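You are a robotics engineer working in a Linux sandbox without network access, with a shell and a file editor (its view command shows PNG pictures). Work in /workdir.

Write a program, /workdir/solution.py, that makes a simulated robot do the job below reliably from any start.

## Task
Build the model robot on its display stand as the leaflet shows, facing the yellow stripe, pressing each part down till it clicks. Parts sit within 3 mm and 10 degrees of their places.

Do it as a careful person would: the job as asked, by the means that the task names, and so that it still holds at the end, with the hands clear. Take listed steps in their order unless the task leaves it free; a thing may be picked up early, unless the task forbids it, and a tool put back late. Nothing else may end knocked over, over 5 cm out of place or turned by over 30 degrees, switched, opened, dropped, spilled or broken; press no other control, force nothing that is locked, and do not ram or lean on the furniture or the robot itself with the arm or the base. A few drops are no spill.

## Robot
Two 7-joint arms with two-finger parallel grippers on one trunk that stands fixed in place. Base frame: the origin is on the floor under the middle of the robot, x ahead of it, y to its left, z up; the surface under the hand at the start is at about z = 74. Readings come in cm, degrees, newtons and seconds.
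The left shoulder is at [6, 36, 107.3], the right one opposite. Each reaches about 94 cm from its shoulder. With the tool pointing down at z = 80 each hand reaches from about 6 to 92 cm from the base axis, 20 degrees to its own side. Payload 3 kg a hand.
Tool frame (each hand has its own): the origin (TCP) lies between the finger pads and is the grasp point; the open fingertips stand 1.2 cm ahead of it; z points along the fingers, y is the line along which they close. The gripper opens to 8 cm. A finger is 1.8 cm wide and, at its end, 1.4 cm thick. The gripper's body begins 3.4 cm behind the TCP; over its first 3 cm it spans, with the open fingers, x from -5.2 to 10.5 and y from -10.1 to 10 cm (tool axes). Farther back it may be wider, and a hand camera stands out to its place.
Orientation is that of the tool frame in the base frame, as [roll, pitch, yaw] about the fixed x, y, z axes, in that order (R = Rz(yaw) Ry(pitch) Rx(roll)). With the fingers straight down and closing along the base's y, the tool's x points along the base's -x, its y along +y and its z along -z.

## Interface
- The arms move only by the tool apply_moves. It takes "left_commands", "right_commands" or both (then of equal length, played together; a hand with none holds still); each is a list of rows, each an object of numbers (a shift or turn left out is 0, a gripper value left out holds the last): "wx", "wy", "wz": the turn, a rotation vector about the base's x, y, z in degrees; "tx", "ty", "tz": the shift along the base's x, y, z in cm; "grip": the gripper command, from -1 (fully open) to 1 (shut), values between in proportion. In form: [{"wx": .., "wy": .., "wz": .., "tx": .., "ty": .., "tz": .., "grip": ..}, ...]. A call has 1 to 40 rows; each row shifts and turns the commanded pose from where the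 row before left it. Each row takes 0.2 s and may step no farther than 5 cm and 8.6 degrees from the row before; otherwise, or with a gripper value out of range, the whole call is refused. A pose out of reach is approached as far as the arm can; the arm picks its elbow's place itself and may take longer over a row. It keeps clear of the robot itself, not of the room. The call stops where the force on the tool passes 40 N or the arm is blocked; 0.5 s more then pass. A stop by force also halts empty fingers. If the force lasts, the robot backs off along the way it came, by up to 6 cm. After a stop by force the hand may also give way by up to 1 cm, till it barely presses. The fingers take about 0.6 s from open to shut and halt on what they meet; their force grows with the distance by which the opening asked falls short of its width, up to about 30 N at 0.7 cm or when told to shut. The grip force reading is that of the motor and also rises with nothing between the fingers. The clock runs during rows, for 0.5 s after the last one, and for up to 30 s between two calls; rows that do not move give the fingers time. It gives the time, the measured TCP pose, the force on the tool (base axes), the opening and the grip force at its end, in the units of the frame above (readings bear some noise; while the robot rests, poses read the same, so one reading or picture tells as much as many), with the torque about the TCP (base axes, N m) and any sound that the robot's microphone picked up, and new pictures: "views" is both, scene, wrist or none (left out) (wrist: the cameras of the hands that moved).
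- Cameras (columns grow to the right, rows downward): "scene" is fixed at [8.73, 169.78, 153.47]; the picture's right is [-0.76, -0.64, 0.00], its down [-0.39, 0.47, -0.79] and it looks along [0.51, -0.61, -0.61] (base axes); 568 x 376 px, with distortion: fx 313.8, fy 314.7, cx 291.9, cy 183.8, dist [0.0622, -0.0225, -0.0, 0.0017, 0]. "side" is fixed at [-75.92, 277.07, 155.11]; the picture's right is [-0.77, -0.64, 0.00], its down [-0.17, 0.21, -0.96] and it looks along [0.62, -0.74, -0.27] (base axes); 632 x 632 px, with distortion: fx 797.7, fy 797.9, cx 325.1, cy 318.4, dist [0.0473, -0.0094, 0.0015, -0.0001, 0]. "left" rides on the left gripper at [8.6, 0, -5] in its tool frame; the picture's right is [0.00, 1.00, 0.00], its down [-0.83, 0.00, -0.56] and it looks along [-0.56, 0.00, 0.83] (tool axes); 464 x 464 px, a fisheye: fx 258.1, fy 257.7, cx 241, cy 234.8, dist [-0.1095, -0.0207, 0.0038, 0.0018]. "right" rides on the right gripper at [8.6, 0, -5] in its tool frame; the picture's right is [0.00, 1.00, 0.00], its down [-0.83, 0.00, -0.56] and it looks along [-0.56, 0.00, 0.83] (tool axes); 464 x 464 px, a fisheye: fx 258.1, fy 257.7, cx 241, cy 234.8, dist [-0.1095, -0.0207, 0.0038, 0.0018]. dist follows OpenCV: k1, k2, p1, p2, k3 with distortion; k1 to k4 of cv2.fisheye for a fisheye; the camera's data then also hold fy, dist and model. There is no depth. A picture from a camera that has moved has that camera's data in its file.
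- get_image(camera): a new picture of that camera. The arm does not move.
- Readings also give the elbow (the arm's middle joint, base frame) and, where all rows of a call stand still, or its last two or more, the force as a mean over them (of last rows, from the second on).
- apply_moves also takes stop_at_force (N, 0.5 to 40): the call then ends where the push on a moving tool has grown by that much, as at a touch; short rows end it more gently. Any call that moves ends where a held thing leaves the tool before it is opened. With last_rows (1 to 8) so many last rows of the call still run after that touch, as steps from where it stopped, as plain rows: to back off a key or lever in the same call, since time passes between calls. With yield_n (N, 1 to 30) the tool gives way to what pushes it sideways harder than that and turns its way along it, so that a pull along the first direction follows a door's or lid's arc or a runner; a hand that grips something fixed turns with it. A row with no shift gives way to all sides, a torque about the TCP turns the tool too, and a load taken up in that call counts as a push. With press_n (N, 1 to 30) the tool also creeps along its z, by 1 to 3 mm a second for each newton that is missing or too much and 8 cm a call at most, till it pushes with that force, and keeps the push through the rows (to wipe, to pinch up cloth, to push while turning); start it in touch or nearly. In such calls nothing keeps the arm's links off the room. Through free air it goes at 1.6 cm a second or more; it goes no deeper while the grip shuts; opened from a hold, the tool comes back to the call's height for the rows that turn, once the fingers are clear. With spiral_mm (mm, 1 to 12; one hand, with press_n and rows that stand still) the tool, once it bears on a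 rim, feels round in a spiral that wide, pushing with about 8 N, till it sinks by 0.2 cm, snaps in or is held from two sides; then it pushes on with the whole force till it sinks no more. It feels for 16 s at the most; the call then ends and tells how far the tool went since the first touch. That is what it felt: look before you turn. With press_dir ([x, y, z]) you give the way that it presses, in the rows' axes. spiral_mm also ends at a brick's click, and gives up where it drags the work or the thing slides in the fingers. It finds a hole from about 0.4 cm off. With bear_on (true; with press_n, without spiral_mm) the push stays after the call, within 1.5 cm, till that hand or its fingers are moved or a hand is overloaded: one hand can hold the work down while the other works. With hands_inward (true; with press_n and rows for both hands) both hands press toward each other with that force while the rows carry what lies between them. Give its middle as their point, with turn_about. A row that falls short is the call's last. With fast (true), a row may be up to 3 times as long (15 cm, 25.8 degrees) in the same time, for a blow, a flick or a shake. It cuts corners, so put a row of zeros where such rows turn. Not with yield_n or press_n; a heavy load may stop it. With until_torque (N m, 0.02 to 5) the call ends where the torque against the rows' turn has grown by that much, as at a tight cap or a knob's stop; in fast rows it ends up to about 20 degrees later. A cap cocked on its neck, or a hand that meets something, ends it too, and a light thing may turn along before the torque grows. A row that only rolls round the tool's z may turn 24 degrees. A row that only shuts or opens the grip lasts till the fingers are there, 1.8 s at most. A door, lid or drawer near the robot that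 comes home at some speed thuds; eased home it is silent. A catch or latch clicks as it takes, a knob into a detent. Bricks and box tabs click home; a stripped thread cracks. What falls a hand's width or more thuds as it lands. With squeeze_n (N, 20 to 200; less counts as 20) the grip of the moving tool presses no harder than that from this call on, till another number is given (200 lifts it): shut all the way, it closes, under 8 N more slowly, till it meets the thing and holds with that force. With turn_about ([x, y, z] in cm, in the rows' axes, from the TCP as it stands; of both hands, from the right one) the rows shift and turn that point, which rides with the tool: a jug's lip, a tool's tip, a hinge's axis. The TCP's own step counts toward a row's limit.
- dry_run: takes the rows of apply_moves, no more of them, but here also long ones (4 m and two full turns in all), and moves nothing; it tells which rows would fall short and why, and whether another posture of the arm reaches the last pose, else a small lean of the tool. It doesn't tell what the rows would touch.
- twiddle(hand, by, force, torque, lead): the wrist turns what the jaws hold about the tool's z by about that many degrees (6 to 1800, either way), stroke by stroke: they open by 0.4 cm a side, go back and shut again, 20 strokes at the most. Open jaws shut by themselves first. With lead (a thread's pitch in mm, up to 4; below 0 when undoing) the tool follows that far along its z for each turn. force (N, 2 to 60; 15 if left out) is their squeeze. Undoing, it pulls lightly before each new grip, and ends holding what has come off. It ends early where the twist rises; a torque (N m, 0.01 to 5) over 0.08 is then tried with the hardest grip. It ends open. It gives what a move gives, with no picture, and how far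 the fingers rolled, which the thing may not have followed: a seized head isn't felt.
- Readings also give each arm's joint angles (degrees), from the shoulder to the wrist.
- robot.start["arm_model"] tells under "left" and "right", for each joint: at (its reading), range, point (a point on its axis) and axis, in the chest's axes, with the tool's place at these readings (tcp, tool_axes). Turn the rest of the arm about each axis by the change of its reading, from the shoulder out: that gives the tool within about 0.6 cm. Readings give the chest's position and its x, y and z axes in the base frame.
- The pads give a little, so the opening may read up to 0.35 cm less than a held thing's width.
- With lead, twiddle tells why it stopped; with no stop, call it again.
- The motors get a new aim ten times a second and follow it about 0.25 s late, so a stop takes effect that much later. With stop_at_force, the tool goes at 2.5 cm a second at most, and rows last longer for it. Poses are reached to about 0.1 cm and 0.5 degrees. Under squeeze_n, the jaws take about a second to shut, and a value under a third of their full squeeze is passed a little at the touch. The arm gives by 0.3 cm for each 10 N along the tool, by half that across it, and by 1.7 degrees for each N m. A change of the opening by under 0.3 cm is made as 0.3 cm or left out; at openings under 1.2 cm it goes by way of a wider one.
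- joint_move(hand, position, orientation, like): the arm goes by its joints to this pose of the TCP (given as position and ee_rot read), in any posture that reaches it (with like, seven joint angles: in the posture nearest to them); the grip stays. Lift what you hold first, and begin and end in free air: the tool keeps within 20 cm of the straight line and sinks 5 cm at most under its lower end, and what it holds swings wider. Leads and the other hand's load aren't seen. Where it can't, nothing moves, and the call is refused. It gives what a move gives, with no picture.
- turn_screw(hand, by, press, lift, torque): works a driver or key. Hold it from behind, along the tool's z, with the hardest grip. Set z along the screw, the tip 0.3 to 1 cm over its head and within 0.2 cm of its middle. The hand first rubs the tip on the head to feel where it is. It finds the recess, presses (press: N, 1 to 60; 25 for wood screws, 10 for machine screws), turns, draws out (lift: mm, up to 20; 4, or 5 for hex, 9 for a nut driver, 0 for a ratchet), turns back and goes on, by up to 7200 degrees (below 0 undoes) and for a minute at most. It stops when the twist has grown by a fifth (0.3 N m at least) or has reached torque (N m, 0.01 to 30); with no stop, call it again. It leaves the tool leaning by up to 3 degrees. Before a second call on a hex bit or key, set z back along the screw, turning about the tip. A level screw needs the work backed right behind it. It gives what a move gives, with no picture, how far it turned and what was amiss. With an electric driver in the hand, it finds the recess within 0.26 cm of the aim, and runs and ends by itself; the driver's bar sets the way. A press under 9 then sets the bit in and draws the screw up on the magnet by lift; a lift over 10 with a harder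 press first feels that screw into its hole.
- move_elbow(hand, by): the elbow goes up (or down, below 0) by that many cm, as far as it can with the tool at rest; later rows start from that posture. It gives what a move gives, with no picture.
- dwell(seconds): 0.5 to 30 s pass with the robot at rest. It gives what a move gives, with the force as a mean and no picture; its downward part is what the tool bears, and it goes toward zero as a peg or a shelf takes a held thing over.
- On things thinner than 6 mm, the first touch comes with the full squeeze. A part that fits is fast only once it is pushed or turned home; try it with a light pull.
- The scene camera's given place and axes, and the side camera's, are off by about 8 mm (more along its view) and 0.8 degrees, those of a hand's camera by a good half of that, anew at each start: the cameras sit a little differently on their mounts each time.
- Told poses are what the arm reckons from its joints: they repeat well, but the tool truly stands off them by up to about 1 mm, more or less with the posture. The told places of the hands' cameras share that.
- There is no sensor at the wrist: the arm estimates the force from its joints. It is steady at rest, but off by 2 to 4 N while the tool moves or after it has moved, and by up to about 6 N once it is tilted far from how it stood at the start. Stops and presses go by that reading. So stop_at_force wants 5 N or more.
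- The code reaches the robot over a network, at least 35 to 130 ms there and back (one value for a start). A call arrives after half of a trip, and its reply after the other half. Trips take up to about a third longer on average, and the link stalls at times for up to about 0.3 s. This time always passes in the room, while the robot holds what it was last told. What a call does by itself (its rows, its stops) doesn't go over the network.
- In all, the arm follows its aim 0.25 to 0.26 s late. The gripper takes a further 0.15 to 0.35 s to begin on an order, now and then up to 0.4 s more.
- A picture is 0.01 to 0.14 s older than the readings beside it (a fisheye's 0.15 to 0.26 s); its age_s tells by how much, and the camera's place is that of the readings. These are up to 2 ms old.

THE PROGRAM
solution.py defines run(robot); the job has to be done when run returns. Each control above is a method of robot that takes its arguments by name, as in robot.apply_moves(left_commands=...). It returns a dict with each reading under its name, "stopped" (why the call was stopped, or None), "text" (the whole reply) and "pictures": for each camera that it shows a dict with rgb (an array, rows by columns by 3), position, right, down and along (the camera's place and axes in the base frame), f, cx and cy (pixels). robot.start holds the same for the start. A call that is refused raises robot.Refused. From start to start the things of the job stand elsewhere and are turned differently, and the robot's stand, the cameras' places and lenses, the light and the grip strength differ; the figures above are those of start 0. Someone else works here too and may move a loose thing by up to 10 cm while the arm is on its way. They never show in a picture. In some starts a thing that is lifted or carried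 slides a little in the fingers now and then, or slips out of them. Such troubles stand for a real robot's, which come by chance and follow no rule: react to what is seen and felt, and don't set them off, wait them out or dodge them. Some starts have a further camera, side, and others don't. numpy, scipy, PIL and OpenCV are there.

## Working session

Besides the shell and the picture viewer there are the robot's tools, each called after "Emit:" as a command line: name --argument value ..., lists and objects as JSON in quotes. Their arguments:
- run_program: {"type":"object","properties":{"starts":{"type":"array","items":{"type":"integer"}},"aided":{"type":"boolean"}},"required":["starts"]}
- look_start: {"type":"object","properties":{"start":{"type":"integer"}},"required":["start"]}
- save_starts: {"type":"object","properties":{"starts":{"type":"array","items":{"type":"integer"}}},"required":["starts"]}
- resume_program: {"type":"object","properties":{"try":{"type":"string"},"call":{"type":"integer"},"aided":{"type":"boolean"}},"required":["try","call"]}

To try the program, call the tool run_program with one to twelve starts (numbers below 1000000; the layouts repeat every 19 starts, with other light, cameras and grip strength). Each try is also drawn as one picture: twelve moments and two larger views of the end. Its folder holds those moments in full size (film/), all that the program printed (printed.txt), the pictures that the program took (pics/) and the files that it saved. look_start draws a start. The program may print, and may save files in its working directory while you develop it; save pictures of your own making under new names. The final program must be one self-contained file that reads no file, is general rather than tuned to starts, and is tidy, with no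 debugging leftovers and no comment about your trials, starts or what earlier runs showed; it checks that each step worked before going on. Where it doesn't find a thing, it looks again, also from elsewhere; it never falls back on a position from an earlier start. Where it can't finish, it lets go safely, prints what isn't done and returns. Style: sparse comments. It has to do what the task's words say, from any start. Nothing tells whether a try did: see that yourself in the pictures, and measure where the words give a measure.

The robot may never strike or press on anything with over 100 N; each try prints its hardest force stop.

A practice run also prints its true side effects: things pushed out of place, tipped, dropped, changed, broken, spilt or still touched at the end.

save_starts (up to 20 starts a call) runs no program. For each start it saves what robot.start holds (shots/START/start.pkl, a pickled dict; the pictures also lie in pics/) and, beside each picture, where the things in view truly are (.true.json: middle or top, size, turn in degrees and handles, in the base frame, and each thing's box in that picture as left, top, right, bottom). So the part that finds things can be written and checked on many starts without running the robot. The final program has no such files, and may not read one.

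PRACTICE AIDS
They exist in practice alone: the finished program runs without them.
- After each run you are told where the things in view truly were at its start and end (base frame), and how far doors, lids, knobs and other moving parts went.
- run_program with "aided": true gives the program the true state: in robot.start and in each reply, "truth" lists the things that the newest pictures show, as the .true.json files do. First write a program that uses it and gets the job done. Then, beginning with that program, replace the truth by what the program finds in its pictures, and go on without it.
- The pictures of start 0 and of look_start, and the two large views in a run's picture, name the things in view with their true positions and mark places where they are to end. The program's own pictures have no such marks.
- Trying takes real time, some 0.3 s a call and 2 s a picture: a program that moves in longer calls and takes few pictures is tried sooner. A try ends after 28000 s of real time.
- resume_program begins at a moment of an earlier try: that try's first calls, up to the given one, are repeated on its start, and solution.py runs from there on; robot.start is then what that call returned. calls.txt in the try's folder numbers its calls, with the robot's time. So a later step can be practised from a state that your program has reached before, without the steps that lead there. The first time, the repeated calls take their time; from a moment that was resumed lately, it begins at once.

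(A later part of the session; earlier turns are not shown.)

```bash
cd /workdir; cat src/e_desk.py src/g_bearings.py src/h_push.py
```

```text
from d_arm import *


# ---------------------------------------------------------------- the work place

# In the mat's frame: the mat, the desk, and margins round them where other things stand.
ROOM = [(-12, 12, -44, 44, -.8, 0), (-15, 60, -90, 90, -10, -.8), (26, 60, -90, 90, 0, 12), (-15, 60, 56, 90, 0, 12),
        (-15, 60, -90, -56, 0, 12), (-15, 60, 62, 90, 0, 50), (-15, 60, -90, -62, 0, 50)]
LEAFLET_LEAN = 36


@lru_cache(None)
def model(built):
    """The stand with the parts built so far."""
    return Shape(SOLIDS['stand'] + [solid._replace(corners=solid.corners + SEATS[name])
                                    for name in built for solid in SOLIDS[name]])


def blobs(views, mat, xs, ys, z, colours):
    """The patches of some colours on the desk, each as its places in the mat's frame."""
    places = lattice(xs, ys, [z])
    found = (desk_map(views, apply(mat, places), colours) > .55).reshape(len(xs), -1)
    labels, count = ndimage.label(ndimage.binary_opening(found))
    return [places[labels.ravel() == k + 1] for k in range(count)]


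def find_leaflet(views, mat):
    sheets = blobs(views, mat, np.arange(12, 20, .2), np.arange(-56, 56, .2), -.8, [WHITE, GREY])
    sheet = max(sheets, key=lambda places: np.ptp(places[:, 1]), default=None)
    if sheet is None or np.ptp(sheet[:, 1]) < 40:
        foot, right, left = 14, -56, 56
    else:
        foot = np.median([sheet[sheet[:, 1] == y, 0].min() for y in np.unique(sheet[:, 1])]) - .3
        right, left = sheet[:, 1].min() - 2, sheet[:, 1].max() + 2
    return boxes([(0, 6, right, left, 0, 34)], mat @ shift([foot, 0, -.8]) @ turn(Y, LEAFLET_LEAN))


def find_posts(views, mat):
    found = []
    for places in blobs(views, mat, np.arange(-11, 11, .2), np.arange(-43, 43, .2), .2, [WOOD]):
        middle = np.median(places, 0)
        wooden = desk_map(views, apply(mat, middle + np.arange(12)[:, None] * .4 * Z), [WOOD])
        if len(places) > 12:
            found.append(np.repeat(middle * (1, 1, 0), 2) + (-1, 1, -1, 1, 0, .7 + .4 * np.r_[wooden > .8 * wooden[0], False].argmin()))
    return boxes(np.reshape(found, (-1, 6)), mat)


class Desk:
    """What is known of the mat, the stand, the loose parts and what else is in the way."""

    def __init__(self, views, mat, stand):
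        self.mat, self.stand = mat, stand
        self.parts, self.built = {}, ()
        self.fixtures = joined(boxes(ROOM, mat), find_leaflet(views, mat), find_posts(views, mat))

    def seat(self, name):
        return self.stand @ shift(SEATS[name])

    def ground(self, points, ramp=2.5):
        beyond = (np.abs(apply(inv(self.mat), points)[:, :2]) - (12, 44)).max(1)
        x, y = np.abs(apply(inv(self.stand), points)[:, :2]).T
        on_stand = (x < 6.8) & (y < 5.8) & (x + y < 10.2)
        return MAT_TOP + 1.4 * on_stand - MAT_THICKNESS * np.clip((beyond + .3) / ramp, 0, 1)

    def bodies(self, near, but=None):
        """The things that may hide what is at a point."""
        return [(model(self.built), self.stand)] + [(SHAPES[name], T) for name, T in self.parts.items()
                                                    if name != but and norm(T[:3, 3] - near) < 13]

    def things(self, but=None):
        return joined(boxes(model(self.built).bounds, self.stand),
                      *(boxes(SHAPES[name].bounds, T) for name, T in self.parts.items() if name != but))

    def obstacles(self, but=None):
        return joined(self.fixtures, self.things(but))

    def overlaps(self, name, T, others):
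        core = SHAPES[name].bounds + np.tile((.3, -.3), 3)
        return gaps(boxes(core[(np.diff(core)[:, ::2] > 0).all(1)], T[None]), others, .1)[0] < 0

    def weigh(self, name, T, like):
        """A likeness, lowered where the part would sink in, float or stand in an odd way."""
        corners = apply(T, SHAPES[name].corners)
        lowest = (corners[:, 2] - self.ground(corners, .3)).min()
        doubt = .4 * max(-.2 - lowest, 0) + .15 * np.clip(lowest - .25, 0, 1) + .03 * (T[2, 2] < .8)
        doubt += .15 * (self.ground(corners) > MAT_TOP).all()
        return like._replace(quality=like.quality - doubt)

    def guess(self, name, T):
        """Takes a part to lie on the mat below a pose."""
        self.parts[name] = shift([*apply(T, SHAPES[name].middle)[:2], MAT_TOP]) @ rests(name, 4)[0]

    def review(self, views, near, but):
        """Looks anew for the parts near a point that the pictures do not show at their places."""
        for name, T in list(self.parts.items()):
            middle, bodies = apply(T, SHAPES[name].middle), self.bodies(T[:3, 3], name)
            seeing = [view for view in views if view.clear(middle[None], bodies)[0] and angle(view.eye - middle, Z) < 55]
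            if name != but and norm(middle - near) < 16 and seeing and likeness(seeing, SHAPES[name], T, bodies).quality < .2:
                self.search(views, [name], middle[:2] - 12, middle[:2] + 12)

    def search(self, views, names, low, high, cell=CELL, count=6, on_stand=False, lowest=.45):
        """Finds loose parts, the clearest first; what is found is ruled out for the others."""
        for name in names:
            self.parts.pop(name, None)
        hiding = [(model(self.built), self.stand)]
        sweep, found = Sweep(views, low, high, self.ground, hiding, cell), []
        if not on_stand:
            sweep.cover(boxes([(-7, 7, -6, 6, -3, 3)], self.stand), 0)
        for least in (.75, .62, lowest):
            taken = self.things()
            sweep.cover(taken, 1.1)
            for name in set(names) - set(self.parts):
                for T in sweep.guesses(name, count):
                    seeing, T = settled(views, SHAPES[name], T, hiding)
                    if seeing:
                        found.append((self.weigh(name, T, likeness(seeing, SHAPES[name], T, hiding)), name, T))
            assigned = set(self.parts)
            for like, name, T in sorted(found, key=lambda f: -f[0].score):
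                if name not in assigned and like.quality > lowest and not self.overlaps(name, T, taken):
                    assigned.add(name)
                    taken = joined(taken, boxes(SHAPES[name].bounds, T))
                    if like.quality > least:
                        self.parts[name] = T
            if set(names) <= set(self.parts):
                break
            count *= 2
from f_plan import *


# ---------------------------------------------------------------- getting one's bearings

ON_MAT = (.5, .5, .005, .02, .02, 5)


def first_sight(rig):
    """A rough pose of the stand, from high over the desk."""
    anything = boxes([(35, 150, -100, 100, 0, 92)])
    for place, hand in itertools.product((None, (52, 17), (64, 17), (44, 22)), HANDS):
        if place:
            rig.travel(hand, shift([place[0], SIDE[hand] * place[1], 104]) @ DOWN, anything)
        stand = spot_stand([rig.look(hand)], (40, -35), (95, 35))
        if stand is not None:
            return stand
    raise Trouble('the stand is not in view')


def circle_stand(rig, hand, stand, obstacles):
    """Views the stand from several sides and calibrates the hand's camera roughly by them."""
    views, stands, used = [], [], []
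    for _ in range(8):
        poses, _, cost = rig.stances(hand, stand[:3, 3], 19, (15, 30, 45), obstacles)
        for T in used[-3:]:
            cost += np.maximum(70 - np.degrees(norm(untwist(inv(T) @ poses)[:, 3:])), 0) / 12
            cost += np.maximum(25 - angle(T[:3, 2], poses[:, :3, 2]), 0) / 20
        rig.take(hand, poses, cost, obstacles)
        used.append(rig.tool(hand))
        view = rig.look(hand)
        seen = spot_stand([view], stand[:2, 3] - 12, stand[:2, 3] + 12)
        if seen is not None:
            if apart(seen, stand)[0] > 3.5:
                views, stands = [], []
            views, stands, stand = views + [view], stands + [seen], seen
        if len(views) == 4:
            return views, *calibrate_by_stand(views, stands)
    raise Trouble(f'the {hand} camera does not make out the stand')


def overlook(rig, hand, middle, obstacles, visit=0):
    """Pictures of one half of the desk; each visit takes them from other places."""
    views = []
    for y in np.array([8, 22, 36]) + 7 * (visit % 2):
        eye = middle + ((-10, SIDE[hand] * y, 27), (-4, SIDE[hand] * y, 23), (-14, SIDE[hand] * y, 22))[visit % 3]
        yaw, pitch = lattice((0, 25, 50), (0, 12, 24)).T
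        poses = shift(eye) @ turn(Z, -SIDE[hand] * yaw) @ turn(Y, -pitch) @ DOWN @ shift(-rig.mount[hand][:3, 3])
        poses[:, 2, 3] += np.maximum(2.5 - gaps(gripper(poses, 8), obstacles), 0) * 2
        try:
            rig.take(hand, poses, pitch / 12 + yaw / 50 + 10 * (rig.chain[hand].inverse(poses)[1] < 12), obstacles)
        except NoWay:
            continue
        views.append(rig.look(hand))
    return views


def get_bearings(rig):
    """Calibrates both cameras on the stand and the mat's grid. Gives the desk, the hands' resting poses and the views."""
    stand = first_sight(rig)
    middle = stand[:3, 3] - (3.5, 0, 1.4)
    parks = {hand: shift(middle + (-10, SIDE[hand] * 41, 28)) @ DOWN for hand in HANDS}
    rough = joined(boxes(ROOM + [(-15, 26, -56, 56, 0, 6)], shift(middle)),
                   boxes([(0, 6, -56, 56, 0, 34)], shift(middle + (13.8, 0, -.8)) @ turn(Y, LEAFLET_LEAN)))
    rig.travel('right', parks['right'], rough)
    views, fixes = {}, {}
    for hand in HANDS:
        views[hand], fixes[hand], stand = circle_stand(rig, hand, stand, rough)
        views[hand] += overlook(rig, hand, middle, rough)
        rig.travel(hand, parks[hand], rough)
        for view in views[hand]:
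            view.pose = view.told @ fixes[hand]
    every = views['left'] + views['right']
    mat, mats = find_mat(every, stand), {}
    for hand in HANDS:
        rig.fix[hand], mats[hand] = calibrate_by_grid(views[hand], fixes[hand], mat)
    rig.mat = mat = placed(turn(Z, heading(mats['right'])), [*np.mean([*mats.values()], 0)[:2, 3], MAT_TOP])
    for hand in HANDS:
        rig.base[hand] = rig.offset[hand] = mat @ inv(mats[hand])
        for view in views[hand]:
            view.pose = rig.base[hand] @ view.told @ rig.fix[hand]
            pin(view, mat)
    stand = placed(turn(Z, heading(stand)), [*stand[:2, 3], MAT_TOP + 1.4])
    return Desk(every, mat, fit(views['right'][:4], SHAPES['stand'], stand, slack=ON_MAT)), parks, every
from g_bearings import *


# ---------------------------------------------------------------- pushing

PEG, TOUCH, FULL = .7, 4.5, 30  # a peg's height; the newtons of a touch and of a full push
PROBES = [np.zeros(3)] + [apply(turn(Z, degrees), radius * X) for radius, first in ((.11, 0), (.19, 30), (.22, 0))
                          for degrees in range(first, 360, 60)]


class Push:
    """A push with one hand that grows in small steps and is taken off again the same way.

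    idle holds the force readings of the unloaded hands.
    """

    def __init__(self, rig, hand, idle):
        self.rig, self.hand, self.idle = rig, hand, idle
        self.top, self.heard = rig.tool(hand)[2, 3], rig.heard
        self.sent = {who: np.zeros(3) for who in idle}

    def give(self, hand):
        """How far a hand yields to one upright newton."""
        return .015 * (1 + self.rig.tool(hand)[2, 2] ** 2)

    def bear(self, newtons, depth, rung=4., brace=None):
        """Steps down till the force or the depth is reached or something is heard.

        The other hand keeps up at its brace: it either props the model just off the mat, so that
        it takes the whole load, or holds it down with its share of the force.
        """
        rig, hand, helper = self.rig, self.hand, OTHER[self.hand]
        for _ in range(36):
            force = {who: rig.force(who) - idle for who, idle in self.idle.items()}
            lift = rig.tool(hand)[2, 3] - self.top
            if force[hand][2] > newtons or lift < -depth or rig.heard != self.heard or norm(self.sent.get(helper, X)) > 2:
                return
            shifts = {who: .01 * (f - np.clip(f, -2.5, 2.5)) * (1, 1, 0) for who, f in force.items()}
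            more = rung
            if brace:
                behind = .1 - lift if brace.sense > 0 else self.give(helper) * (brace.share * force[hand][2] - force[helper][2])
                more *= behind < .07
                shifts[helper][2] = brace.sense * (np.clip(behind, -.1, .12) + more * brace.share * self.give(helper))
            shifts[hand][2] = -more * self.give(hand)
            self.sent = {who: self.sent[who] + by for who, by in shifts.items()}
            rig.nudge(shifts)
            if rig.state['stopped']:
                return

    def ease(self):
        self.rig.nudge({who: -by for who, by in self.sent.items()}, 3)
```

```bash
cd /workdir; cat src/f_plan.py
```

```text
from e_desk import *


# ---------------------------------------------------------------- grasps

class Table:
    """A tuple of equally long columns."""

    def pick(self, i):
        return type(self)(*(column[i] for column in self))

    @classmethod
    def of(cls, tables):
        return cls(*map(np.concatenate, zip(*tables)))


class Grasps(Table, namedtuple('Grasps', 'pose width cost seat_cost')):
    """Tool poses in a part's frame, with how poor each is for holding the part and for pressing it home."""


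class Braces(Table, namedtuple('Braces', 'pose sense share cost')):
    """Tool poses in the stand's frame, each with the way it pushes and the share of the load that it takes."""


SLACK, BACK = 1.2, 4.5  # how much wider than a part the jaws open, and from how far they approach it
JAW = lattice(np.linspace(-1.1, 1.1, 12), [0.], np.arange(-3.4, 1.5, .2))
PAD = (np.abs(JAW[:, 0]) < 1) & (JAW[:, 2] > -.7) & (JAW[:, 2] < 1.1)


@lru_cache(None)
def relief(name, axis):
    """How far a part stands out each way along one of its axes, on a grid of millimetres."""
    ticks, n = np.arange(-90, 91) * .1, np.eye(3)[axis]
    plane = lattice(ticks, ticks) @ np.delete(np.eye(3), axis, 0)
    return [(20 - SHAPES[name].cast(plane + 20 * way, np.tile(-way, (len(plane), 1)))[0]).astype(np.float32)
            for way in (n, -n)]


def rate(name, poses, axis):
    """Centres tool poses that close along an axis of the part between its faces, and rates them."""
    cells = np.clip(np.rint(np.delete(apply(poses, JAW), axis, 2) * 10).astype(int) + 90, 0, 180) @ (181, 1)
    sides = [heights[cells] for heights in relief(name, axis)]
    tops = np.maximum([side.max(1) for side in sides], -9)
    contact = PAD & (sides[0] > tops[0][:, None] - .07) & (sides[1] > tops[1][:, None] - .07)
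    poses, area = poses.copy(), contact.sum(1) * .04
    poses[:, axis, 3] = (tops[0] - tops[1]) / 2
    centre = contact @ JAW / np.maximum(contact.sum(1), 1)[:, None]
    point = apply(poses, centre[:, None])[:, 0]
    cost = 1.5 / np.sqrt(area + .01) + np.abs(centre[:, 0]) + .15 * norm(point - SHAPES[name].middle)
    cost[(area < .15) | (tops.sum(0) > 6.6)] = np.inf
    cost[apply(inv(poses), SHAPES[name].corners)[..., 2].min(1) < -3.1] = np.inf
    lever = norm(point[:, :2] * np.where(np.arange(2) == axis, .45, 1))
    seat_cost = (lever / .4) ** 2 + .12 * np.abs(point[:, 2]) + (angle(poses[:, :3, 2], -Z) / 40) ** 2
    seat_cost[(lever > .9) | (area < .25) | (axis == 2)] = np.inf
    return Grasps(poses, tops.sum(0), cost, seat_cost)


@lru_cache(None)
def grasps(name):
    """For each way to close and to approach, the best few places on the part at several depths."""
    shape, found = SHAPES[name], []
    for axis, degrees in itertools.product(range(3), range(0, 360, 15)):
        n = np.eye(3)[axis]
        T = turn(n, degrees) @ frame(np.roll(np.eye(3), axis - 1, 0))
        corners = apply(inv(T), shape.corners)
        low, high = np.rint(corners.min(0) / .25), np.rint(corners.max(0) / .25)
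        places = .25 * lattice(np.arange(low[0], high[0] + 1), [0.], np.arange(low[2] - 3, low[2] + 13))
        rated = rate(name, T @ shift(places), axis)
        for cost, count in ((rated.cost.copy(), 5), (rated.cost + rated.seat_cost, 1)):
            for _ in range(count):
                if np.isfinite(cost.min()):
                    aside = np.abs(places[:, 0] - places[cost.argmin(), 0])
                    found.append(rated.pick((aside < .01) & (cost < cost.min() + 1.3)))
                    cost[(aside < .01) | (aside < 1.2) & (np.abs(rated.width - rated.width[cost.argmin()]) < .3)] = np.inf
    every = Grasps.of(found + [some._replace(pose=some.pose @ turn(Z, 180)) for some in found])
    keys = (symmetries(name)[:, None] @ every.pose).reshape(-1, len(every.pose), 16) @ np.sqrt(np.arange(16) + 2.1)
    return every.pick(np.unique(keys.min(0).round(4), return_index=True)[1])


def squared(name, pose, opening):
    """The grasp that the jaws made as they shut to this opening on a part at this pose in the tool's frame."""
    twins = pose @ symmetries(name)
    pose = twins[np.abs(twins[:, 1, :3]).max(1).round(3).argmax()]
    axis = np.abs(pose[1, :3]).argmax()
    errors = lattice(np.arange(-2, 3) * .15, [0.], np.arange(-2, 3) * .15)
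    near = rate(name, inv(swing(pose[:3, axis] * np.sign(pose[1, axis]), Y) @ pose) @ shift(errors), axis)
    doubt = 3 * np.maximum(np.abs(near.width - opening) - .2, 0) + norm(errors)
    i = doubt.argmin()
    return Grasps(near.pose[i] @ shift(-errors[i]), near.width[i], near.cost[i], (near.seat_cost + 8 * (doubt - doubt[i])).min())


def held(load):
    """The grasp by which a part is held. One that is held askew cannot be pressed home."""
    square = squared(*load)
    seat_cost = square.seat_cost if alike(load.name, load.pose, inv(square.pose), .5, 9) and square.seat_cost < 12 else np.inf
    return Grasps(inv(load.pose)[None], np.array([load.width]), np.zeros(1), np.array([seat_cost]))


def braces(name):
    """The poses in which shut fingers touch the spots that brace the model for a part."""
    found = []
    for *spot, sense in BRACES[name]:
        yaw, dip, roll = lattice(np.arange(0, 360, 15), (4, 10, 20, 30) if sense > 0 else (15, 30, 45, 60), (0, -20, 20)).T
        tools, ones = turn(Z, yaw) @ turn(Y, 90 - dip) @ DOWN @ turn(Z, roll), np.ones(len(yaw))
        edge = np.c_[.9 * sense * ones, 1.4 * sense * np.sign(tools[:, 2, 1].round(2)), (.8 - .4 * sense) * ones]
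        share = 1 if sense > 0 else .8 * min(1, lever(name) / norm(spot[:2]))
        cost = np.abs(roll) / 40 + (sense > 0) * (dip / 30) ** 2 + norm((SEATS[name] - sense * share * np.array(spot))[:2]) ** 2 / 1.5
        found.append(Braces(shift(spot) @ tools @ shift(-edge), sense * ones, share * ones, cost))
    return Braces.of(found)


# ---------------------------------------------------------------- plans

Plan = namedtuple('Plan', 'cost grasp step tool next_grasp', defaults=(np.inf, None, None, None, None))
Pick = namedtuple('Pick', 'hand tool width')
HANDOVER, RELAY = 3, 8


def backed(tools, distance=BACK):
    return tools @ shift(-distance * Z)


def raised(tools, height):
    return shift(height * Z) @ tools


def cheapest(plans):
    return min(plans, key=lambda plan: plan.cost)


class Planner:
    """Finds how one part gets to its seat: at once, by way of the other hand, or after being laid down anew."""

    def __init__(self, rig, desk, name, parks, shunned=()):
        self.rig, self.desk, self.name, self.parks, self.shunned = rig, desk, name, parks, shunned
        self.grasps, self.obstacles = grasps(name), desk.obstacles(name)

    @cached_property
    def seats(self):
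        return {hand: self.seating(hand, self.grasps)[0] for hand in HANDS}

    @cached_property
    def braces(self):
        return {hand: self.free_braces(hand) for hand in HANDS}

    def dislike(self, hand, tools):
        """The cost of being near a pose that has failed before."""
        cost = np.zeros(len(tools))
        for other, tool in self.shunned:
            if other == hand:
                turned = np.degrees(norm(untwist(inv(tool) @ tools)[:, 3:]))
                cost += 4 * (norm(tools[:, :3, 3] - tool[:3, 3]) < 2.5) * np.clip(1.5 - turned / 30, 0, 1)
        return cost

    def arm(self, hand, tools):
        """The boxes of wrist and forearm at these tool poses, and the degrees left to the joints' limits."""
        q, room = self.rig.chain[hand].inverse(tools)
        return joined(links(self.rig.chain[hand], q), boxes(PALM[5:], tools)), room

    def slant(self, hand, tools):
        """The cost of a tool that leans, and of a camera that does not look down on the mat."""
        tilt, glance = angle(tools[:, :3, 2], -Z), angle((tools @ self.rig.mount[hand])[:, :3, 2], -Z)
        return np.where((tilt < 62) & (glance < 66), (tilt / 50) ** 2 + (glance / 55) ** 4, np.inf)

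    def strain(self, hand, tools, widths, lift):
        """The cost of tool poses at which the jaws shut or open; inf where the hand does not fit or reach."""
        cost = self.slant(hand, tools)
        i = np.flatnonzero(np.isfinite(cost))
        for moved, weight in ((tools, .2), (backed(tools, 2), .1), (backed(tools), .1), (raised(tools, lift / 2), .1),
                              (raised(tools, lift), .1)):
            gap = gaps(gripper(moved[i], widths[i], SLACK), self.obstacles, 1.)
            cost[i] += np.where(gap > .1, weight / np.maximum(gap, .1) - weight, np.inf)
            i = i[gap > .1]
        if len(i):
            others = joined(self.obstacles, gripper(self.parks[OTHER[hand]], 8))
            for moved in (tools[i], raised(backed(tools[i], 2), lift)):
                arm, room = self.arm(hand, moved)
                cost[i] += np.where((gaps(arm, others) > 1) & (room > 6), (np.maximum(30 - room, 0) / 20) ** 2, np.inf)
        return cost + self.dislike(hand, tools)

    def free_braces(self, hand):
        """The best braces from each side that the hand can get to."""
        options = braces(self.name)
        things = joined(self.obstacles, boxes(SHAPES[self.name].bounds, self.desk.seat(self.name)))
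        tools = raised(self.desk.stand @ options.pose, -.3 * options.sense[:, None])
        cost = options.cost + self.dislike(hand, tools)
        for moved in (tools, backed(tools, 1.5), backed(tools)):
            arm, room = self.arm(hand, moved)
            gap = np.minimum(gaps(boxes(PALM, moved), things), gaps(arm, things) - .2)
            free = (gaps(gripper(moved, 0), things, .3) > .18) & (gap > .7) & (room > 8)
            cost += np.where(free, .3 / np.maximum(gap, .7) + (np.maximum(30 - room, 0) / 35) ** 2, np.inf)
        i = np.argsort(cost.reshape(-1, 24), 1)[:, :3] + np.arange(0, len(cost), 24)[:, None]
        return options._replace(cost=cost).pick(i[np.isfinite(cost[i])])

    def bracing(self, hand, tools, widths):
        """For each pose of the pressing hand, the cost of each brace of the other hand."""
        options = self.braces[OTHER[hand]]
        presser = joined(*(part for moved in (tools, raised(tools, 4.5), backed(tools))
                           for part in (gripper(moved, widths, SLACK), self.arm(hand, moved)[0])))
        cost = np.tile(options.cost, (len(tools), 1))
        for k, tool in enumerate(self.desk.stand @ options.pose):
            ends = np.array([tool, backed(tool)])
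            helper = joined(gripper(ends, 0), self.arm(OTHER[hand], ends)[0])
            gap = gaps(presser, Boxes(helper.pose.reshape(-1, 4, 4), helper.half.reshape(-1, 3)), 2.)
            cost[:, k] += np.where(gap > .4, 1 / np.maximum(gap, .4) - .5, np.inf)
        return cost

    def pressing(self, hand, tools, widths, lift):
        """The cost of poses from which to press the part home, with that of the best brace for each."""
        cost = self.strain(hand, tools, widths, lift)
        i = np.flatnonzero(np.isfinite(cost))
        if self.name in BRACES and len(i):
            unbraced = np.inf if lever(self.name) > UNBRACED else 7
            cost[i] += self.bracing(hand, tools[i], widths[i]).min(1, initial=unbraced)
        return cost

    def best_turned(self, rating, hand, T, grasps, cost, lift):
        """For each grasp of the part at T, the least cost over the part's symmetries, and the tool's pose."""
        i, turned = np.flatnonzero(np.isfinite(cost)), T @ symmetries(self.name)
        total, tools = np.full(len(cost), np.inf), T @ grasps.pose
        if len(i):
            options = turned @ grasps.pose[i, None]
            rated = rating(hand, options.reshape(-1, 4, 4), np.repeat(grasps.width[i], len(turned)), lift)
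            rated = rated.reshape(len(i), -1)
            total[i], tools[i] = cost[i] + rated.min(1), options[np.arange(len(i)), rated.argmin(1)]
        return total, tools

    def seating(self, hand, grasps):
        return self.best_turned(self.pressing, hand, self.desk.seat(self.name), grasps, grasps.cost + grasps.seat_cost, 4.5)

    def from_rest(self, T, relays=1):
        """The cheapest plan for the part lying at T, and the pick that it begins with."""
        picks = {hand: self.best_turned(self.strain, hand, T, self.grasps, self.grasps.cost, 3) for hand in HANDS}
        best, start = Plan(), None
        for way, hand in itertools.product((self.direct, self.handover, self.relay)[:2 + relays], HANDS):
            plan = way(hand, self.grasps, picks[hand][0], best.cost)
            if plan.cost < best.cost:
                best, start = plan, Pick(hand, picks[hand][1][plan.grasp], self.grasps.width[plan.grasp])
        return best, start

    def askew(self, T):
        """A pick for a part that no square grasp reaches: the jaws close on it turned or off centre."""
        shape, turned = SHAPES[self.name], symmetries(self.name)
        middle, level = apply(T, shape.middle), swing(T[:3, np.abs(T[2, :3]).argmax()] * np.sign(max(T[2, :3], key=abs)), Z)
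        for yaw, aside, tilt in itertools.product((0, 12, -12, 25, -25), (0 * X, -.4 * X, .4 * Y, -.4 * Y), (np.eye(4), level)):
            tools = shift(middle + aside) @ turn(Z, yaw) @ tilt @ shift(-middle) @ T @ turned[:, None] @ self.grasps.pose
            tools, cost = tools.reshape(-1, 4, 4), np.tile(self.grasps.cost, len(turned))
            keep = (angle(tools[:, :3, 2], -Z) < 48) & (cost < cost.min() + 2)
            tools, cost = tools[keep], cost[keep]
            x, y, z = np.moveaxis(np.abs(apply(inv(tools) @ T, shape.points) + 1.5 * Z), 2, 0)
            widths = 2 * (y * (x < 1.2) * (z < 2.9)).max(1)
            total = [np.where(widths < 6.8, cost + self.strain(hand, tools, widths, 3), np.inf) for hand in HANDS]
            if np.min(total) < np.inf:
                side, i = np.unravel_index(np.argmin(total), np.shape(total))
                return Pick(HANDS[side], tools[i], widths[i])
        return None

    def from_hand(self, hand):
        best = Plan()
        for way in (self.direct, self.handover, self.relay):
            best = cheapest([best, way(hand, held(self.rig.load[hand]), np.zeros(1), best.cost)])
        return best

    def direct(self, hand, grasps, cost, bound):
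        seats, tools = self.seating(hand, grasps._replace(cost=cost))
        i = seats.argmin()
        return Plan(seats[i], i, 'seat', tools[i])

    def handover(self, hand, grasps, cost, bound):
        seats = self.seats[OTHER[hand]]
        i, j = lattice(np.flatnonzero(cost < cost.min() + 3), np.flatnonzero(seats < seats.min() + 3)).T
        spread = angle(grasps.pose[i, :3, 2], self.grasps.pose[j, :3, 2])
        total = cost[i] + seats[j] + HANDOVER + np.where(spread > 65, np.abs(spread - 100) / 80, np.inf)
        order = np.argsort(total)[:min((total < bound).sum(), 6000)]
        best, tried = Plan(bound), set()
        for batch in np.array_split(order, len(order) // 300 + 1):
            batch = batch[total[batch] < best.cost - 1]
            giver, taker = grasps.pick(i[batch]), self.grasps.pick(j[batch])
            gap = np.min([gaps(gripper(backed(giver.pose, a), giver.width, SLACK),
                               gripper(backed(taker.pose, b), taker.width, SLACK), 1.)
                          for a, b in ((0, 0), (2, 0), (0, 2))], 0) if len(batch) else np.zeros(0)
            penalty = total[batch] + .4 / np.maximum(gap, .1) - .4
            for k in np.argsort(penalty):
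                pair = (giver.pose[k, :3, :3].round(2).tobytes(), taker.pose[k, :3, :3].round(2).tobytes())
                if gap[k] > .25 and pair not in tried and len(tried) < 25 and penalty[k] < best.cost - 1:
                    tried.add(pair)
                    strain, tool = self.meeting(hand, giver.pick(k), taker.pick(k))
                    best = cheapest([best, Plan(penalty[k] + strain, i[batch[k]], 'pass', tool, taker.pick(k))])
        return best if best.step else Plan()

    def meeting(self, hand, giver, taker):
        """Where, low over the mat, one hand can hold the part out to the other; and the cost of it."""
        side, other, across = SIDE[hand], OTHER[hand], inv(giver.pose) @ taker.pose
        yaw, tilt, roll = lattice(np.arange(-60, 61, 30), np.arange(0, 91, 15), np.arange(0, 360, 15)).T
        first = turn(Z, yaw) @ turn(X, -side * tilt) @ DOWN @ turn(Z, roll)
        cost = 0
        for who, tools in ((hand, first), (other, first @ across)):
            along, glance = tools[:, :3, 2], angle((tools @ self.rig.mount[who])[:, :3, 2], -Z)
            cost = cost + (angle(along, -Z) / 80) ** 2 + (glance / 100) ** 2 + np.maximum(-along[:, 0], 0)
            cost[(along[:, 2] > .15) | (along[:, 1] * SIDE[who] > .2)] = np.inf
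        turns = np.argsort(cost)[:min(np.isfinite(cost).sum(), 50)]
        spots = lattice((-3, 2), (-28, -17, 17, 28), (7, 11, 16))
        k, n = lattice(turns, np.arange(len(spots))).astype(int).T
        tools = placed(first[k], apply(self.desk.mat, spots[n]))
        cost = cost[k] + spots[n, 2] / 20 + np.abs(tools[:, 1, 3]) / 60
        poses = {hand: tools, other: tools @ across}
        part = boxes(SHAPES[self.name].bounds, tools @ inv(giver.pose))
        free = gaps(joined(part, gripper(tools, giver.width), gripper(poses[other], taker.width)), self.obstacles) > 2.5
        i = np.flatnonzero(free)[np.argsort(cost[free])[:160]]
        if not len(i):
            return np.inf, None
        bodies = []
        for who, pose in poses.items():
            for moved, weight in ((raised(pose[i], 6), 0), (backed(pose[i]), .5), (pose[i], .5)):
                arm, room = self.arm(who, moved)
                free = (gaps(arm, self.obstacles) > 2.5) & (room > 10)
                cost[i] += np.where(free, weight * (np.maximum(35 - room, 0) / 20) ** 2, np.inf)
            cost[i] += self.dislike(who, pose[i])
            bodies.append(arm)
        cost[i[gaps(*bodies) < 2.5]] = np.inf
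        i = i[cost[i].argmin()]
        return cost[i] - 1, tools[i]

    def layings(self, hand, grasps, cost):
        """The best ways to lay the part on the plane z = 0; a steady part may be let go leaning."""
        turned = symmetries(self.name)
        i = np.tile(np.flatnonzero(np.isfinite(cost)), len(turned))
        for steadiness, lean in ((10, 0), (30, 18)):
            for rest in rests(self.name, steadiness):
                tools = rest @ np.repeat(turned, len(i) // len(turned), 0) @ grasps.pose[i]
                along = tools[:, :3, 2]
                spin = unit(np.cross(along, -Z)) * np.radians(np.minimum(lean, angle(along, -Z)))[:, None]
                tools = frame(Rotation.from_rotvec(spin).as_matrix()) @ tools
                foot = apply(tools @ inv(grasps.pose[i]), SHAPES[self.name].corners)[..., 2].min(1)
                drop = np.maximum(foot - bottom(gripper(tools, grasps.width[i], SLACK)) + .15, 0)
                tools[:, 2, 3] += drop - foot
                total = np.where(drop < .4, cost[i] + 5 * drop + lean / 10, np.inf)
                ranked = total + self.slant(hand, tools)
                if np.isfinite(ranked.min()):
                    yield rest, i[ranked.argmin()], tools[ranked.argmin()], total[ranked.argmin()]

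    def free_spots(self, hand):
        spots = apply(self.desk.mat, lattice((-7, -3, 1, 5), np.arange(-30, 31, 3), [.05]))
        size = SHAPES[self.name].radius
        column = boxes([(-size, size, -size, size, .2, 3)], shift(spots))
        merit = np.minimum(gaps(column, self.desk.things(self.name), 6.), 30 * gaps(column, self.desk.fixtures, .2))
        merit = np.where(merit > .5, merit - norm(spots[:, :2] - (52, 14 * SIDE[hand])) / 7, -np.inf)
        for _ in range(4):
            if np.isfinite(merit.max()):
                spot = spots[merit.argmax()]
                merit[norm(spots - spot) < 10] = -np.inf
                yield spot

    def relay(self, hand, grasps, cost, bound, trials=8):
        least = RELAY + min(seats.min() for seats in self.seats.values()) + 1.5
        if cost.min() + least >= bound:
            return Plan()
        places = [shift(spot) @ turn(Z, yaw) for spot in self.free_spots(hand) for yaw in range(0, 360, 30)]
        options = [(T @ rest, i, T @ tool, total) for rest, i, tool, total in self.layings(hand, grasps, cost)
                   for T in places]
        if not options:
            return Plan()
        lying, i, tools, total = map(np.array, zip(*options))
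        total += self.strain(hand, tools, grasps.width[i], 3)
        promise = 6 * (1 - lying[:, 2, 2]) + 2 * lying[:, 0, 2]  # upright, or else with its top toward the robot
        best, hope = Plan(bound), total + promise / 2
        for _ in range(trials):
            k = np.where(total + least < best.cost, hope, np.inf).argmin()
            if hope[k] == np.inf or total[k] + least >= best.cost:
                break
            after = min(self.from_rest(lying[k], 0)[0].cost, 3 * RELAY + promise[k])
            best = cheapest([best, Plan(total[k] + RELAY + after, i[k], 'lay', tools[k])])
            turned = np.degrees(norm(untwist(inv(lying[k]) @ lying)[:, 3:]))
            hope += np.where(norm(lying[:, :3, 3] - lying[k, :3, 3]) < 8, 4, 1.5) * np.clip(1.2 - turned / 70, 0, 1)
            hope[k] = np.inf
        return best if best.step else Plan()
```

```bash
cd /workdir; cat src/i_job.py
```

```text
from h_push import *


# ---------------------------------------------------------------- building

class Builder:
    def __init__(self, rig):
        self.rig, self.shunned, self.surveys, self.unheard = rig, [], 0, 0
        self.desk, self.parks, views = get_bearings(rig)
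        self.sort_out(views, 0)

    def planner(self, name):
        return Planner(self.rig, self.desk, name, self.parks, self.shunned)

    # moving about

    def move(self, hand, goal):
        rig, obstacles = self.rig, self.desk.obstacles()
        hub = self.desk.mat @ shift([-5, SIDE[hand] * 26, 20]) @ DOWN
        for stops in ([], [backed(goal, 6)], [backed(rig.tool(hand), 5)], [hub], [hub, backed(goal, 6)]):
            try:
                for pose in stops + [goal]:
                    rig.travel(hand, pose, obstacles)
                return
            except NoWay:
                pass
        raise NoWay(f'the {hand} hand finds no free way')

    def park(self, hand):
        """Takes an empty hand out of the way, and its arm back to the usual posture."""
        rig = self.rig
        if apart(rig.tool(hand), self.parks[hand])[0] > 2:
            self.move(hand, self.parks[hand])
            usual, off = rig.posture(hand)
            if off > 15:
                rig.call('joint_move', hand=hand, position=rig.state[hand + '_position'],
                         orientation=rig.state[hand + '_ee_rot'], like=usual.tolist())

    def back_off(self, hand):
        self.rig.line(hand, backed(self.rig.tool(hand), BACK + .5), stop_at_force=15)

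    def let_go(self, hand):
        self.rig.load[hand] = None
        self.rig.grip(hand, self.rig.width(hand) + SLACK + .1)
        self.back_off(hand)

    # looking for things

    def sort_out(self, views, margin):
        desk = self.desk
        names = [name for name in SEATS if name not in desk.built]
        desk.search(views, names, desk.mat[:2, 3] - (15, 49 + margin), desk.mat[:2, 3] + (14.6 + margin, 49 + margin),
                    on_stand=margin > 0)

    def survey(self):
        self.surveys += 1
        views = []
        for hand in HANDS:
            self.park(OTHER[hand])
            self.rig.grip(hand, 8)
            views += overlook(self.rig, hand, self.desk.mat[:3, 3], self.desk.obstacles(), self.surveys)
        self.sort_out(views, 7)

    def look_round(self, target, distance=17):
        """Two pictures of a place from different sides, taken by an empty hand."""
        rig, views = self.rig, []
        hand = min(HANDS, key=lambda hand: (bool(rig.load[hand]), SIDE[hand] * (self.desk.mat[1, 3] / 2 - target[1])))
        if not rig.load[OTHER[hand]]:
            self.park(OTHER[hand])
        if rig.posture(hand)[1] > 40:
            self.park(hand)
        rig.grip(hand, 8)
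        for _ in range(2):
            poses, sight, cost = rig.stances(hand, target, distance, (25, 40), self.desk.obstacles())
            for view in views:
                cost += np.maximum(55 - angle(target - view.eye, sight), 0) / 8
            rig.take(hand, poses, cost, self.desk.obstacles())
            views.append(rig.look(hand))
        return views

    def locate(self, name):
        """Finds a loose part and measures its pose from close by. Gives the pictures."""
        desk = self.desk
        for attempt in range(7):
            if name not in desk.parts:
                self.survey()
            if name in desk.parts:
                target = apply(desk.parts[name], SHAPES[name].middle)
                views = self.look_round(target, 17 + 2 * (attempt % 3))
                desk.review(views, target, name)
                desk.search(views, [name], target[:2] - 3, target[:2] + 3, .2, 12, True, .6 if attempt < 2 else .42)
                if name in desk.parts:
                    return views
                desk.search(views, [name], target[:2] - 12, target[:2] + 12, on_stand=True)
        raise Lost(f'the {name} is nowhere to be seen')

    def find_stand(self):
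        desk = self.desk
        for distance in (30, 36, 42):
            views = self.look_round(desk.stand[:3, 3], distance)
            stand = spot_stand(views, desk.stand[:2, 3] - 12, desk.stand[:2, 3] + 12, model(desk.built))
            if stand is not None:
                stand = placed(turn(Z, heading(stand)), [*stand[:2, 3], MAT_TOP + 1.4])
                desk.stand = fit(views, model(desk.built), stand, slack=ON_MAT)
                return
        raise Lost('the model no longer stands on the mat')

    def follow_stand(self, view, hand):
        """Refits the stand's pose by the model in a picture."""
        desk, shape = self.desk, model(self.desk.built)
        bodies = [(SHAPES[self.rig.load[hand].name], self.rig.part(hand))] if self.rig.load[hand] else []
        for reaches in ((5, 3, 2, 1.5), (20, 14, 10, 7, 5, 3, 2, 1.5)):
            stand = fit([view], shape, desk.stand, reaches, bodies, ON_MAT)
            if likeness([view], shape, stand, bodies).quality > .45:
                desk.stand = stand
                return
        raise Moved('the stand is not where it was')

    def inspect(self, hand, views):
        """Refits the held part's pose in the hand; it may have slid or turned between the pads."""
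        rig, load = self.rig, self.rig.load[hand]
        shape, tool, bodies = SHAPES[load.name], rig.tool(hand), [(model(self.desk.built), self.desk.stand)]
        prior, fits = tool @ load.pose, []
        for degrees, sink in ((0, 0), (0, .5), (14, 0), (-14, 0), (0, 1.1), (30, .3), (-30, .3)):
            T = shift(-sink * Z) @ tool @ turn(Y, degrees) @ load.pose
            T = fit(views, shape, T, (9, 6, 4, 3, 2, 1.5), bodies, (.15, .2, .3, 4, 12, 4), tool)
            quality = likeness(views, shape, T, bodies).quality
            fits.append((quality - .04 * bool(fits) - min(apart(T, prior)[1] / 150, .12), quality, T))
            if fits[0][1] > .7 and alike(load.name, fits[0][2], prior, .25, 4):
                break
        _, quality, T = max(fits, key=lambda f: f[0])
        if quality < .3:
            raise Unsure(f'the {load.name} does not sit in the {hand} hand as expected')
        if alike(load.name, T, prior, .25, 4):
            T = fit(views, shape, T, (2, 1.5), bodies, (.04, .2, .04, 1, 3, 1), tool, prior)
        rig.load[hand] = load._replace(pose=inv(tool) @ T)

    # handling a part

    def seize(self, hand, name, T, grasp, width):
        """From just behind the grasp, takes hold of the part at T."""
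        rig, tool = self.rig, T @ grasp
        rig.line(hand, backed(tool, BACK - .5))
        if rig.line(hand, tool, .5, stop_at_force=10):
            rig.settle(hand, tool)
            pose, opening = inv(rig.tool(hand)) @ T, rig.grip(hand, 0)
            square = squared(name, pose, opening)
            if max(min(width, square.width) - .7, EMPTY) < opening < width + .4:
                rig.load[hand] = Load(name, inv(square.pose), opening)
                return
            rig.grip(hand, width + SLACK)
        self.shunned.append((hand, tool))
        rig.line(hand, backed(tool))
        raise Trouble(f'the {hand} hand did not get hold of the {name}')

    def fetch(self, name):
        rig, desk, shape = self.rig, self.desk, SHAPES[name]
        views = self.locate(name)
        T, planner = desk.parts[name], self.planner(name)
        pick = planner.from_rest(T)[1] or planner.askew(T)
        if not pick:
            raise Trouble(f'no grasp reaches the {name}')
        hand, grasp = pick.hand, inv(T) @ pick.tool
        self.park(OTHER[hand])
        rig.grip(hand, pick.width + SLACK)
        try:
            self.move(hand, backed(pick.tool))
        except NoWay:
            self.shunned.append((hand, pick.tool))
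            raise
        view, bodies = rig.look(hand), desk.bodies(T[:3, 3], name)
        T = fit(views + [view], shape, T, (3, 2, 1.5), bodies, (.3, .3, .1, 3, 3, 5))
        if likeness([view], shape, T, bodies).quality < .3:
            raise Trouble(f'the {name} is no longer where it was')
        self.seize(hand, name, T, grasp, pick.width)
        del desk.parts[name]
        rig.line(hand, raised(rig.tool(hand), 3), 1., stop_at_force=15)
        self.inspect(hand, [rig.look(hand)])

    def lay(self, hand, plan):
        rig, name = self.rig, self.rig.load[hand].name
        lying = plan.tool @ rig.load[hand].pose
        self.move(hand, raised(plan.tool, 3))
        self.inspect(hand, [rig.look(hand)])
        tool = rig.tool(hand)
        lowest = min(apply(rig.part(hand), SHAPES[name].corners)[:, 2].min() - .03,
                     bottom(gripper(tool, rig.width(hand), SLACK)) - .15)
        rig.line(hand, raised(tool, MAT_TOP - lowest), .4, stop_at_force=8)
        self.let_go(hand)
        self.desk.parts[name] = lying

    def put_down(self, hand):
        """Sets a part down by touch where there is room, however it sits in the hand."""
        rig, name = self.rig, self.rig.load[hand].name
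        planner, tool = self.planner(name), rig.tool(hand)
        level = placed(tool if angle(tool[:3, 2], -Z) < 48 else DOWN, 2.5 * Z)
        tools = np.array([shift(spot) @ turn(Z, yaw) @ level for spot in planner.free_spots(hand) for yaw in range(0, 360, 30)])
        cost = planner.strain(hand, tools, np.full(len(tools), rig.width(hand)), 3) + norm(tools[:, :3, 3] - tool[:3, 3]) / 20
        rig.take(hand, raised(tools, 2 * SHAPES[name].radius - 1), cost, self.desk.obstacles())
        tool = rig.tool(hand)
        rig.line(hand, raised(tool, MAT_TOP + .2 - bottom(gripper(tool, rig.width(hand), SLACK))), .25, stop_at_force=6)
        self.desk.guess(name, rig.part(hand))
        self.let_go(hand)

    def hand_over(self, giver, plan):
        rig, taker, name = self.rig, OTHER[giver], self.rig.load[giver].name
        grasp, width = plan.next_grasp.pose, plan.next_grasp.width
        planned = rig.load[giver].pose
        self.move(giver, plan.tool)
        self.inspect(giver, [rig.look(giver)])
        if not alike(name, planned, rig.load[giver].pose, .3, 6):
            return
        rig.grip(taker, width + SLACK)
        self.move(taker, backed(rig.part(giver) @ grasp))
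        self.inspect(giver, [rig.look(giver), rig.look(taker)])
        if not alike(name, planned, rig.load[giver].pose, .4, 8):
            return
        self.seize(taker, name, rig.part(giver), grasp, width)
        self.let_go(giver)
        self.inspect(taker, [rig.look(taker), rig.look(giver)])

    # fitting a part

    def seat(self, hand, plan):
        rig, desk, name = self.rig, self.desk, self.rig.load[hand].name
        planned = rig.load[hand].pose
        turned = inv(desk.seat(name)) @ plan.tool @ planned

        def above(height, aside=0):
            return desk.seat(name) @ shift(aside + height * Z) @ turned @ inv(rig.load[hand].pose)

        def clearance(height, aside, cap):
            tools = above(height, aside).reshape(-1, 4, 4)
            return gaps(joined(boxes(SHAPES[name].bounds, tools @ planned), gripper(tools, rig.width(hand))), desk.things(), cap)

        hover = next((height for height in np.arange(4.5, 12, 1.5) if clearance(height, 0, 2.)[0] > 1.5), 4.5)
        heights = np.linspace(PEG + .9, hover, 8)[:, None]
        wide = max(lattice((0, -.4, .4), (0, -.4, .4), [0]), key=lambda by: clearance(heights, by, .6).min() - .2 * norm(by))
        self.move(hand, above(hover, wide))
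        brace = self.ready_brace(hand, name, plan.tool)
        for height, aside in ((PEG + .9, wide), (PEG + .4, 0)):
            view = rig.look(hand)
            self.inspect(hand, [view])
            self.follow_stand(view, hand)
            gap = rig.part(hand)[2, 3] - desk.seat(name)[2, 3]
            if not alike(name, planned, rig.load[hand].pose, .4, 8):
                rig.line(hand, raised(rig.tool(hand), max(hover - gap, .5)))
                return
            if apart(rig.tool(hand), above(gap, aside))[0] > .15:
                rig.line(hand, above(gap, aside))
            if not rig.line(hand, above(height, aside), .5, stop_at_force=10):
                raise Trouble(f'the {name} meets something on its way down')
        idle = rig.force(hand)
        self.find_peg(hand, above, idle)
        desk.built += (name,)
        try:
            self.press_home(hand, idle, brace)
        finally:
            self.let_go(hand)

    def find_peg(self, hand, above, idle):
        """Feels about over the peg with light touches till the held part sinks onto it."""
        rig, (name, pose, _) = self.rig, self.rig.load[hand]
        firm = 50 / max(lever(name), 4.5)
        for aside in PROBES:
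            rig.settle(hand, above(PEG + .3, aside), pose[:3, 3], .045)
            push = Push(rig, hand, {hand: idle})
            for newtons in (TOUCH, .8 * firm):
                push.bear(newtons, PEG + .6, .35 * firm)
                height = rig.part(hand)[2, 3] - self.desk.seat(name)[2, 3]
                if -.25 < height < .34:
                    return
                if height > PEG:
                    break
            push.ease()
            if height < 0 or rig.heard != push.heard:
                break
        raise Trouble(f'the {name} does not find its peg')

    def at_brace(self, brace, gap=.5):
        return raised(self.desk.stand @ brace.pose, -gap * brace.sense)

    def ready_brace(self, hand, name, tool):
        """Where a push from this pose needs a brace, brings the other hand's shut fingers before one."""
        if name not in BRACES:
            return None
        rig, helper, planner = self.rig, OTHER[hand], self.planner(name)
        cost = planner.bracing(hand, tool[None], np.array([rig.width(hand)]))[0]
        rig.grip(helper, 0)
        for i in np.argsort(cost)[:min(np.isfinite(cost).sum(), 5)]:
            brace = planner.braces[helper].pick(i)
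            try:
                self.move(helper, backed(self.at_brace(brace)))
            except NoWay:
                self.shunned.append((helper, self.at_brace(brace)))
                continue
            rig.look(helper)
            return brace
        if lever(name) > UNBRACED:
            raise NoWay(f'the {helper} hand cannot brace the model for the {name}')
        return None

    def press_home(self, hand, idle, brace):
        """From a light touch, pushes harder till something clicks."""
        rig, helper, idle = self.rig, OTHER[hand], {hand: idle}
        if brace:
            rig.line(helper, backed(self.at_brace(brace), BACK - .5))
            if not rig.line(helper, self.at_brace(brace), .4, stop_at_force=7):
                self.shunned.append((helper, self.at_brace(brace)))
                raise Trouble(f'the {helper} hand meets something on its way to the brace')
            rig.line(helper, self.at_brace(brace, .2))
            idle[helper] = rig.force(helper)
        push = Push(rig, hand, idle)
        try:
            push.bear(FULL, .8, brace=brace)
        finally:
            push.ease()
        if brace:
            rig.line(helper, self.at_brace(brace))
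            self.back_off(helper)

    def poke(self, name):
        """Presses with shut fingers on the model's top over a part's socket."""
        rig, desk = self.rig, self.desk
        high = np.r_[SEATS[name][:2], 30]
        spots = shift(high - (model(desk.built).cast(high, -Z[None])[0] - 1.8) * Z) @ turn(Z, np.arange(0, 360, 15)) @ DOWN
        planner = self.planner(name)
        cost = [planner.pressing(hand, desk.stand @ spots, np.zeros(len(spots)), 4.5) for hand in HANDS]
        if np.min(cost) == np.inf:
            return
        side, i = np.unravel_index(np.argmin(cost), np.shape(cost))
        hand = HANDS[side]
        self.park(OTHER[hand])
        rig.grip(hand, 0)
        self.move(hand, backed(desk.stand @ spots[i]))
        brace = self.ready_brace(hand, name, desk.stand @ spots[i])
        self.follow_stand(rig.look(hand), hand)
        rig.line(hand, backed(desk.stand @ spots[i], BACK - .5))
        rig.line(hand, desk.stand @ spots[i], .3, stop_at_force=7)
        idle = np.minimum(rig.force(hand), 4)
        Push(rig, hand, {hand: idle}).bear(TOUCH, 1.5, 2.5)
        self.press_home(hand, idle, brace)
        self.back_off(hand)

    def mend(self):
        """If the clicks heard do not add up, presses on the joints that may be loose."""
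        built = self.desk.built
        for name in 2 * ('waist', built[-1]) + ('green arm', 'red arm'):
            if name in built and self.rig.clicks() + self.unheard < len(built):
                self.poke(name)
        self.unheard = len(built) - self.rig.clicks()

    # the whole job

    def advance(self, name):
        """Takes the next step that brings a part toward its seat."""
        hand = next((hand for hand in HANDS if self.rig.load[hand]), None)
        if hand is None:
            return self.fetch(name)
        self.park(OTHER[hand])
        plan = self.planner(name).from_hand(hand)
        if not plan.step:
            return self.put_down(hand)
        try:
            {'seat': self.seat, 'pass': self.hand_over, 'lay': self.lay}[plan.step](hand, plan)
        except Trouble:
            if self.rig.load[hand]:
                self.shunned.append((hand, plan.tool))
            raise

    def recover(self, name, trouble):
        """Gets the hands clear after a step that failed, and finds out what has changed."""
        rig, desk = self.rig, self.desk
        if rig.dropped is not None and name not in desk.built and not any(rig.load.values()):
            desk.guess(name, rig.dropped)
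        rig.dropped = None
        for hand in sorted(HANDS, key=lambda hand: bool(rig.load[hand])):
            body = Boxes(*(a[None] for a in rig.standing(hand)))
            if gaps(body, joined(desk.things(), rig.standing(OTHER[hand])))[0] < 1.5 or isinstance(trouble, Moved):
                if rig.load[hand]:
                    rig.line(hand, raised(rig.tool(hand), 3.5), stop_at_force=15)
                else:
                    self.back_off(hand)
        if isinstance(trouble, Moved):
            self.find_stand()
        for hand in HANDS:
            if isinstance(trouble, Unsure) and rig.load[hand]:
                self.park(OTHER[hand])
                self.put_down(hand)

    def add(self, name):
        """Gets one part from where it lies to its seat, and makes sure that it holds."""
        self.shunned, trouble = [], None
        for _ in range(30):
            try:
                if trouble:
                    self.recover(name, trouble)
                trouble = None
                if name in self.desk.built:
                    return self.mend()
                self.advance(name)
            except Lost:
                raise
            except (Trouble, ValueError) as error:
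                trouble = error
        raise Lost(f'the {name} could not be fitted ({trouble})')

    def withdraw(self):
        """Sets down whatever is still held and takes both hands clear."""
        for hand in 2 * sorted(HANDS, key=lambda hand: bool(self.rig.load[hand])):
            try:
                if self.rig.load[hand]:
                    self.put_down(hand)
                self.park(hand)
            except Trouble as trouble:
                print(f'While withdrawing: {trouble}.')


def run(robot):
    rig, builder = Rig(robot), None
    for _ in range(3):
        try:
            builder = builder or Builder(rig)
        except Trouble as trouble:
            print(f'Looking again: {trouble}.')
    if builder is None:
        print('Nothing is built: the stand and the mat could not be made out.')
        return
    try:
        for name in SEATS:
            builder.add(name)
    except Lost as trouble:
        print(f'Cannot go on: {trouble}.')
    builder.withdraw()
    missing = [name for name in SEATS if name not in builder.desk.built]
    print('Not fitted: ' + ', '.join(missing) + '.' if missing else 'All parts are on the model.')
    if builder.unheard > 0:
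        print(f'Pressed hard but not heard to click: {builder.unheard} of the joints.')
```

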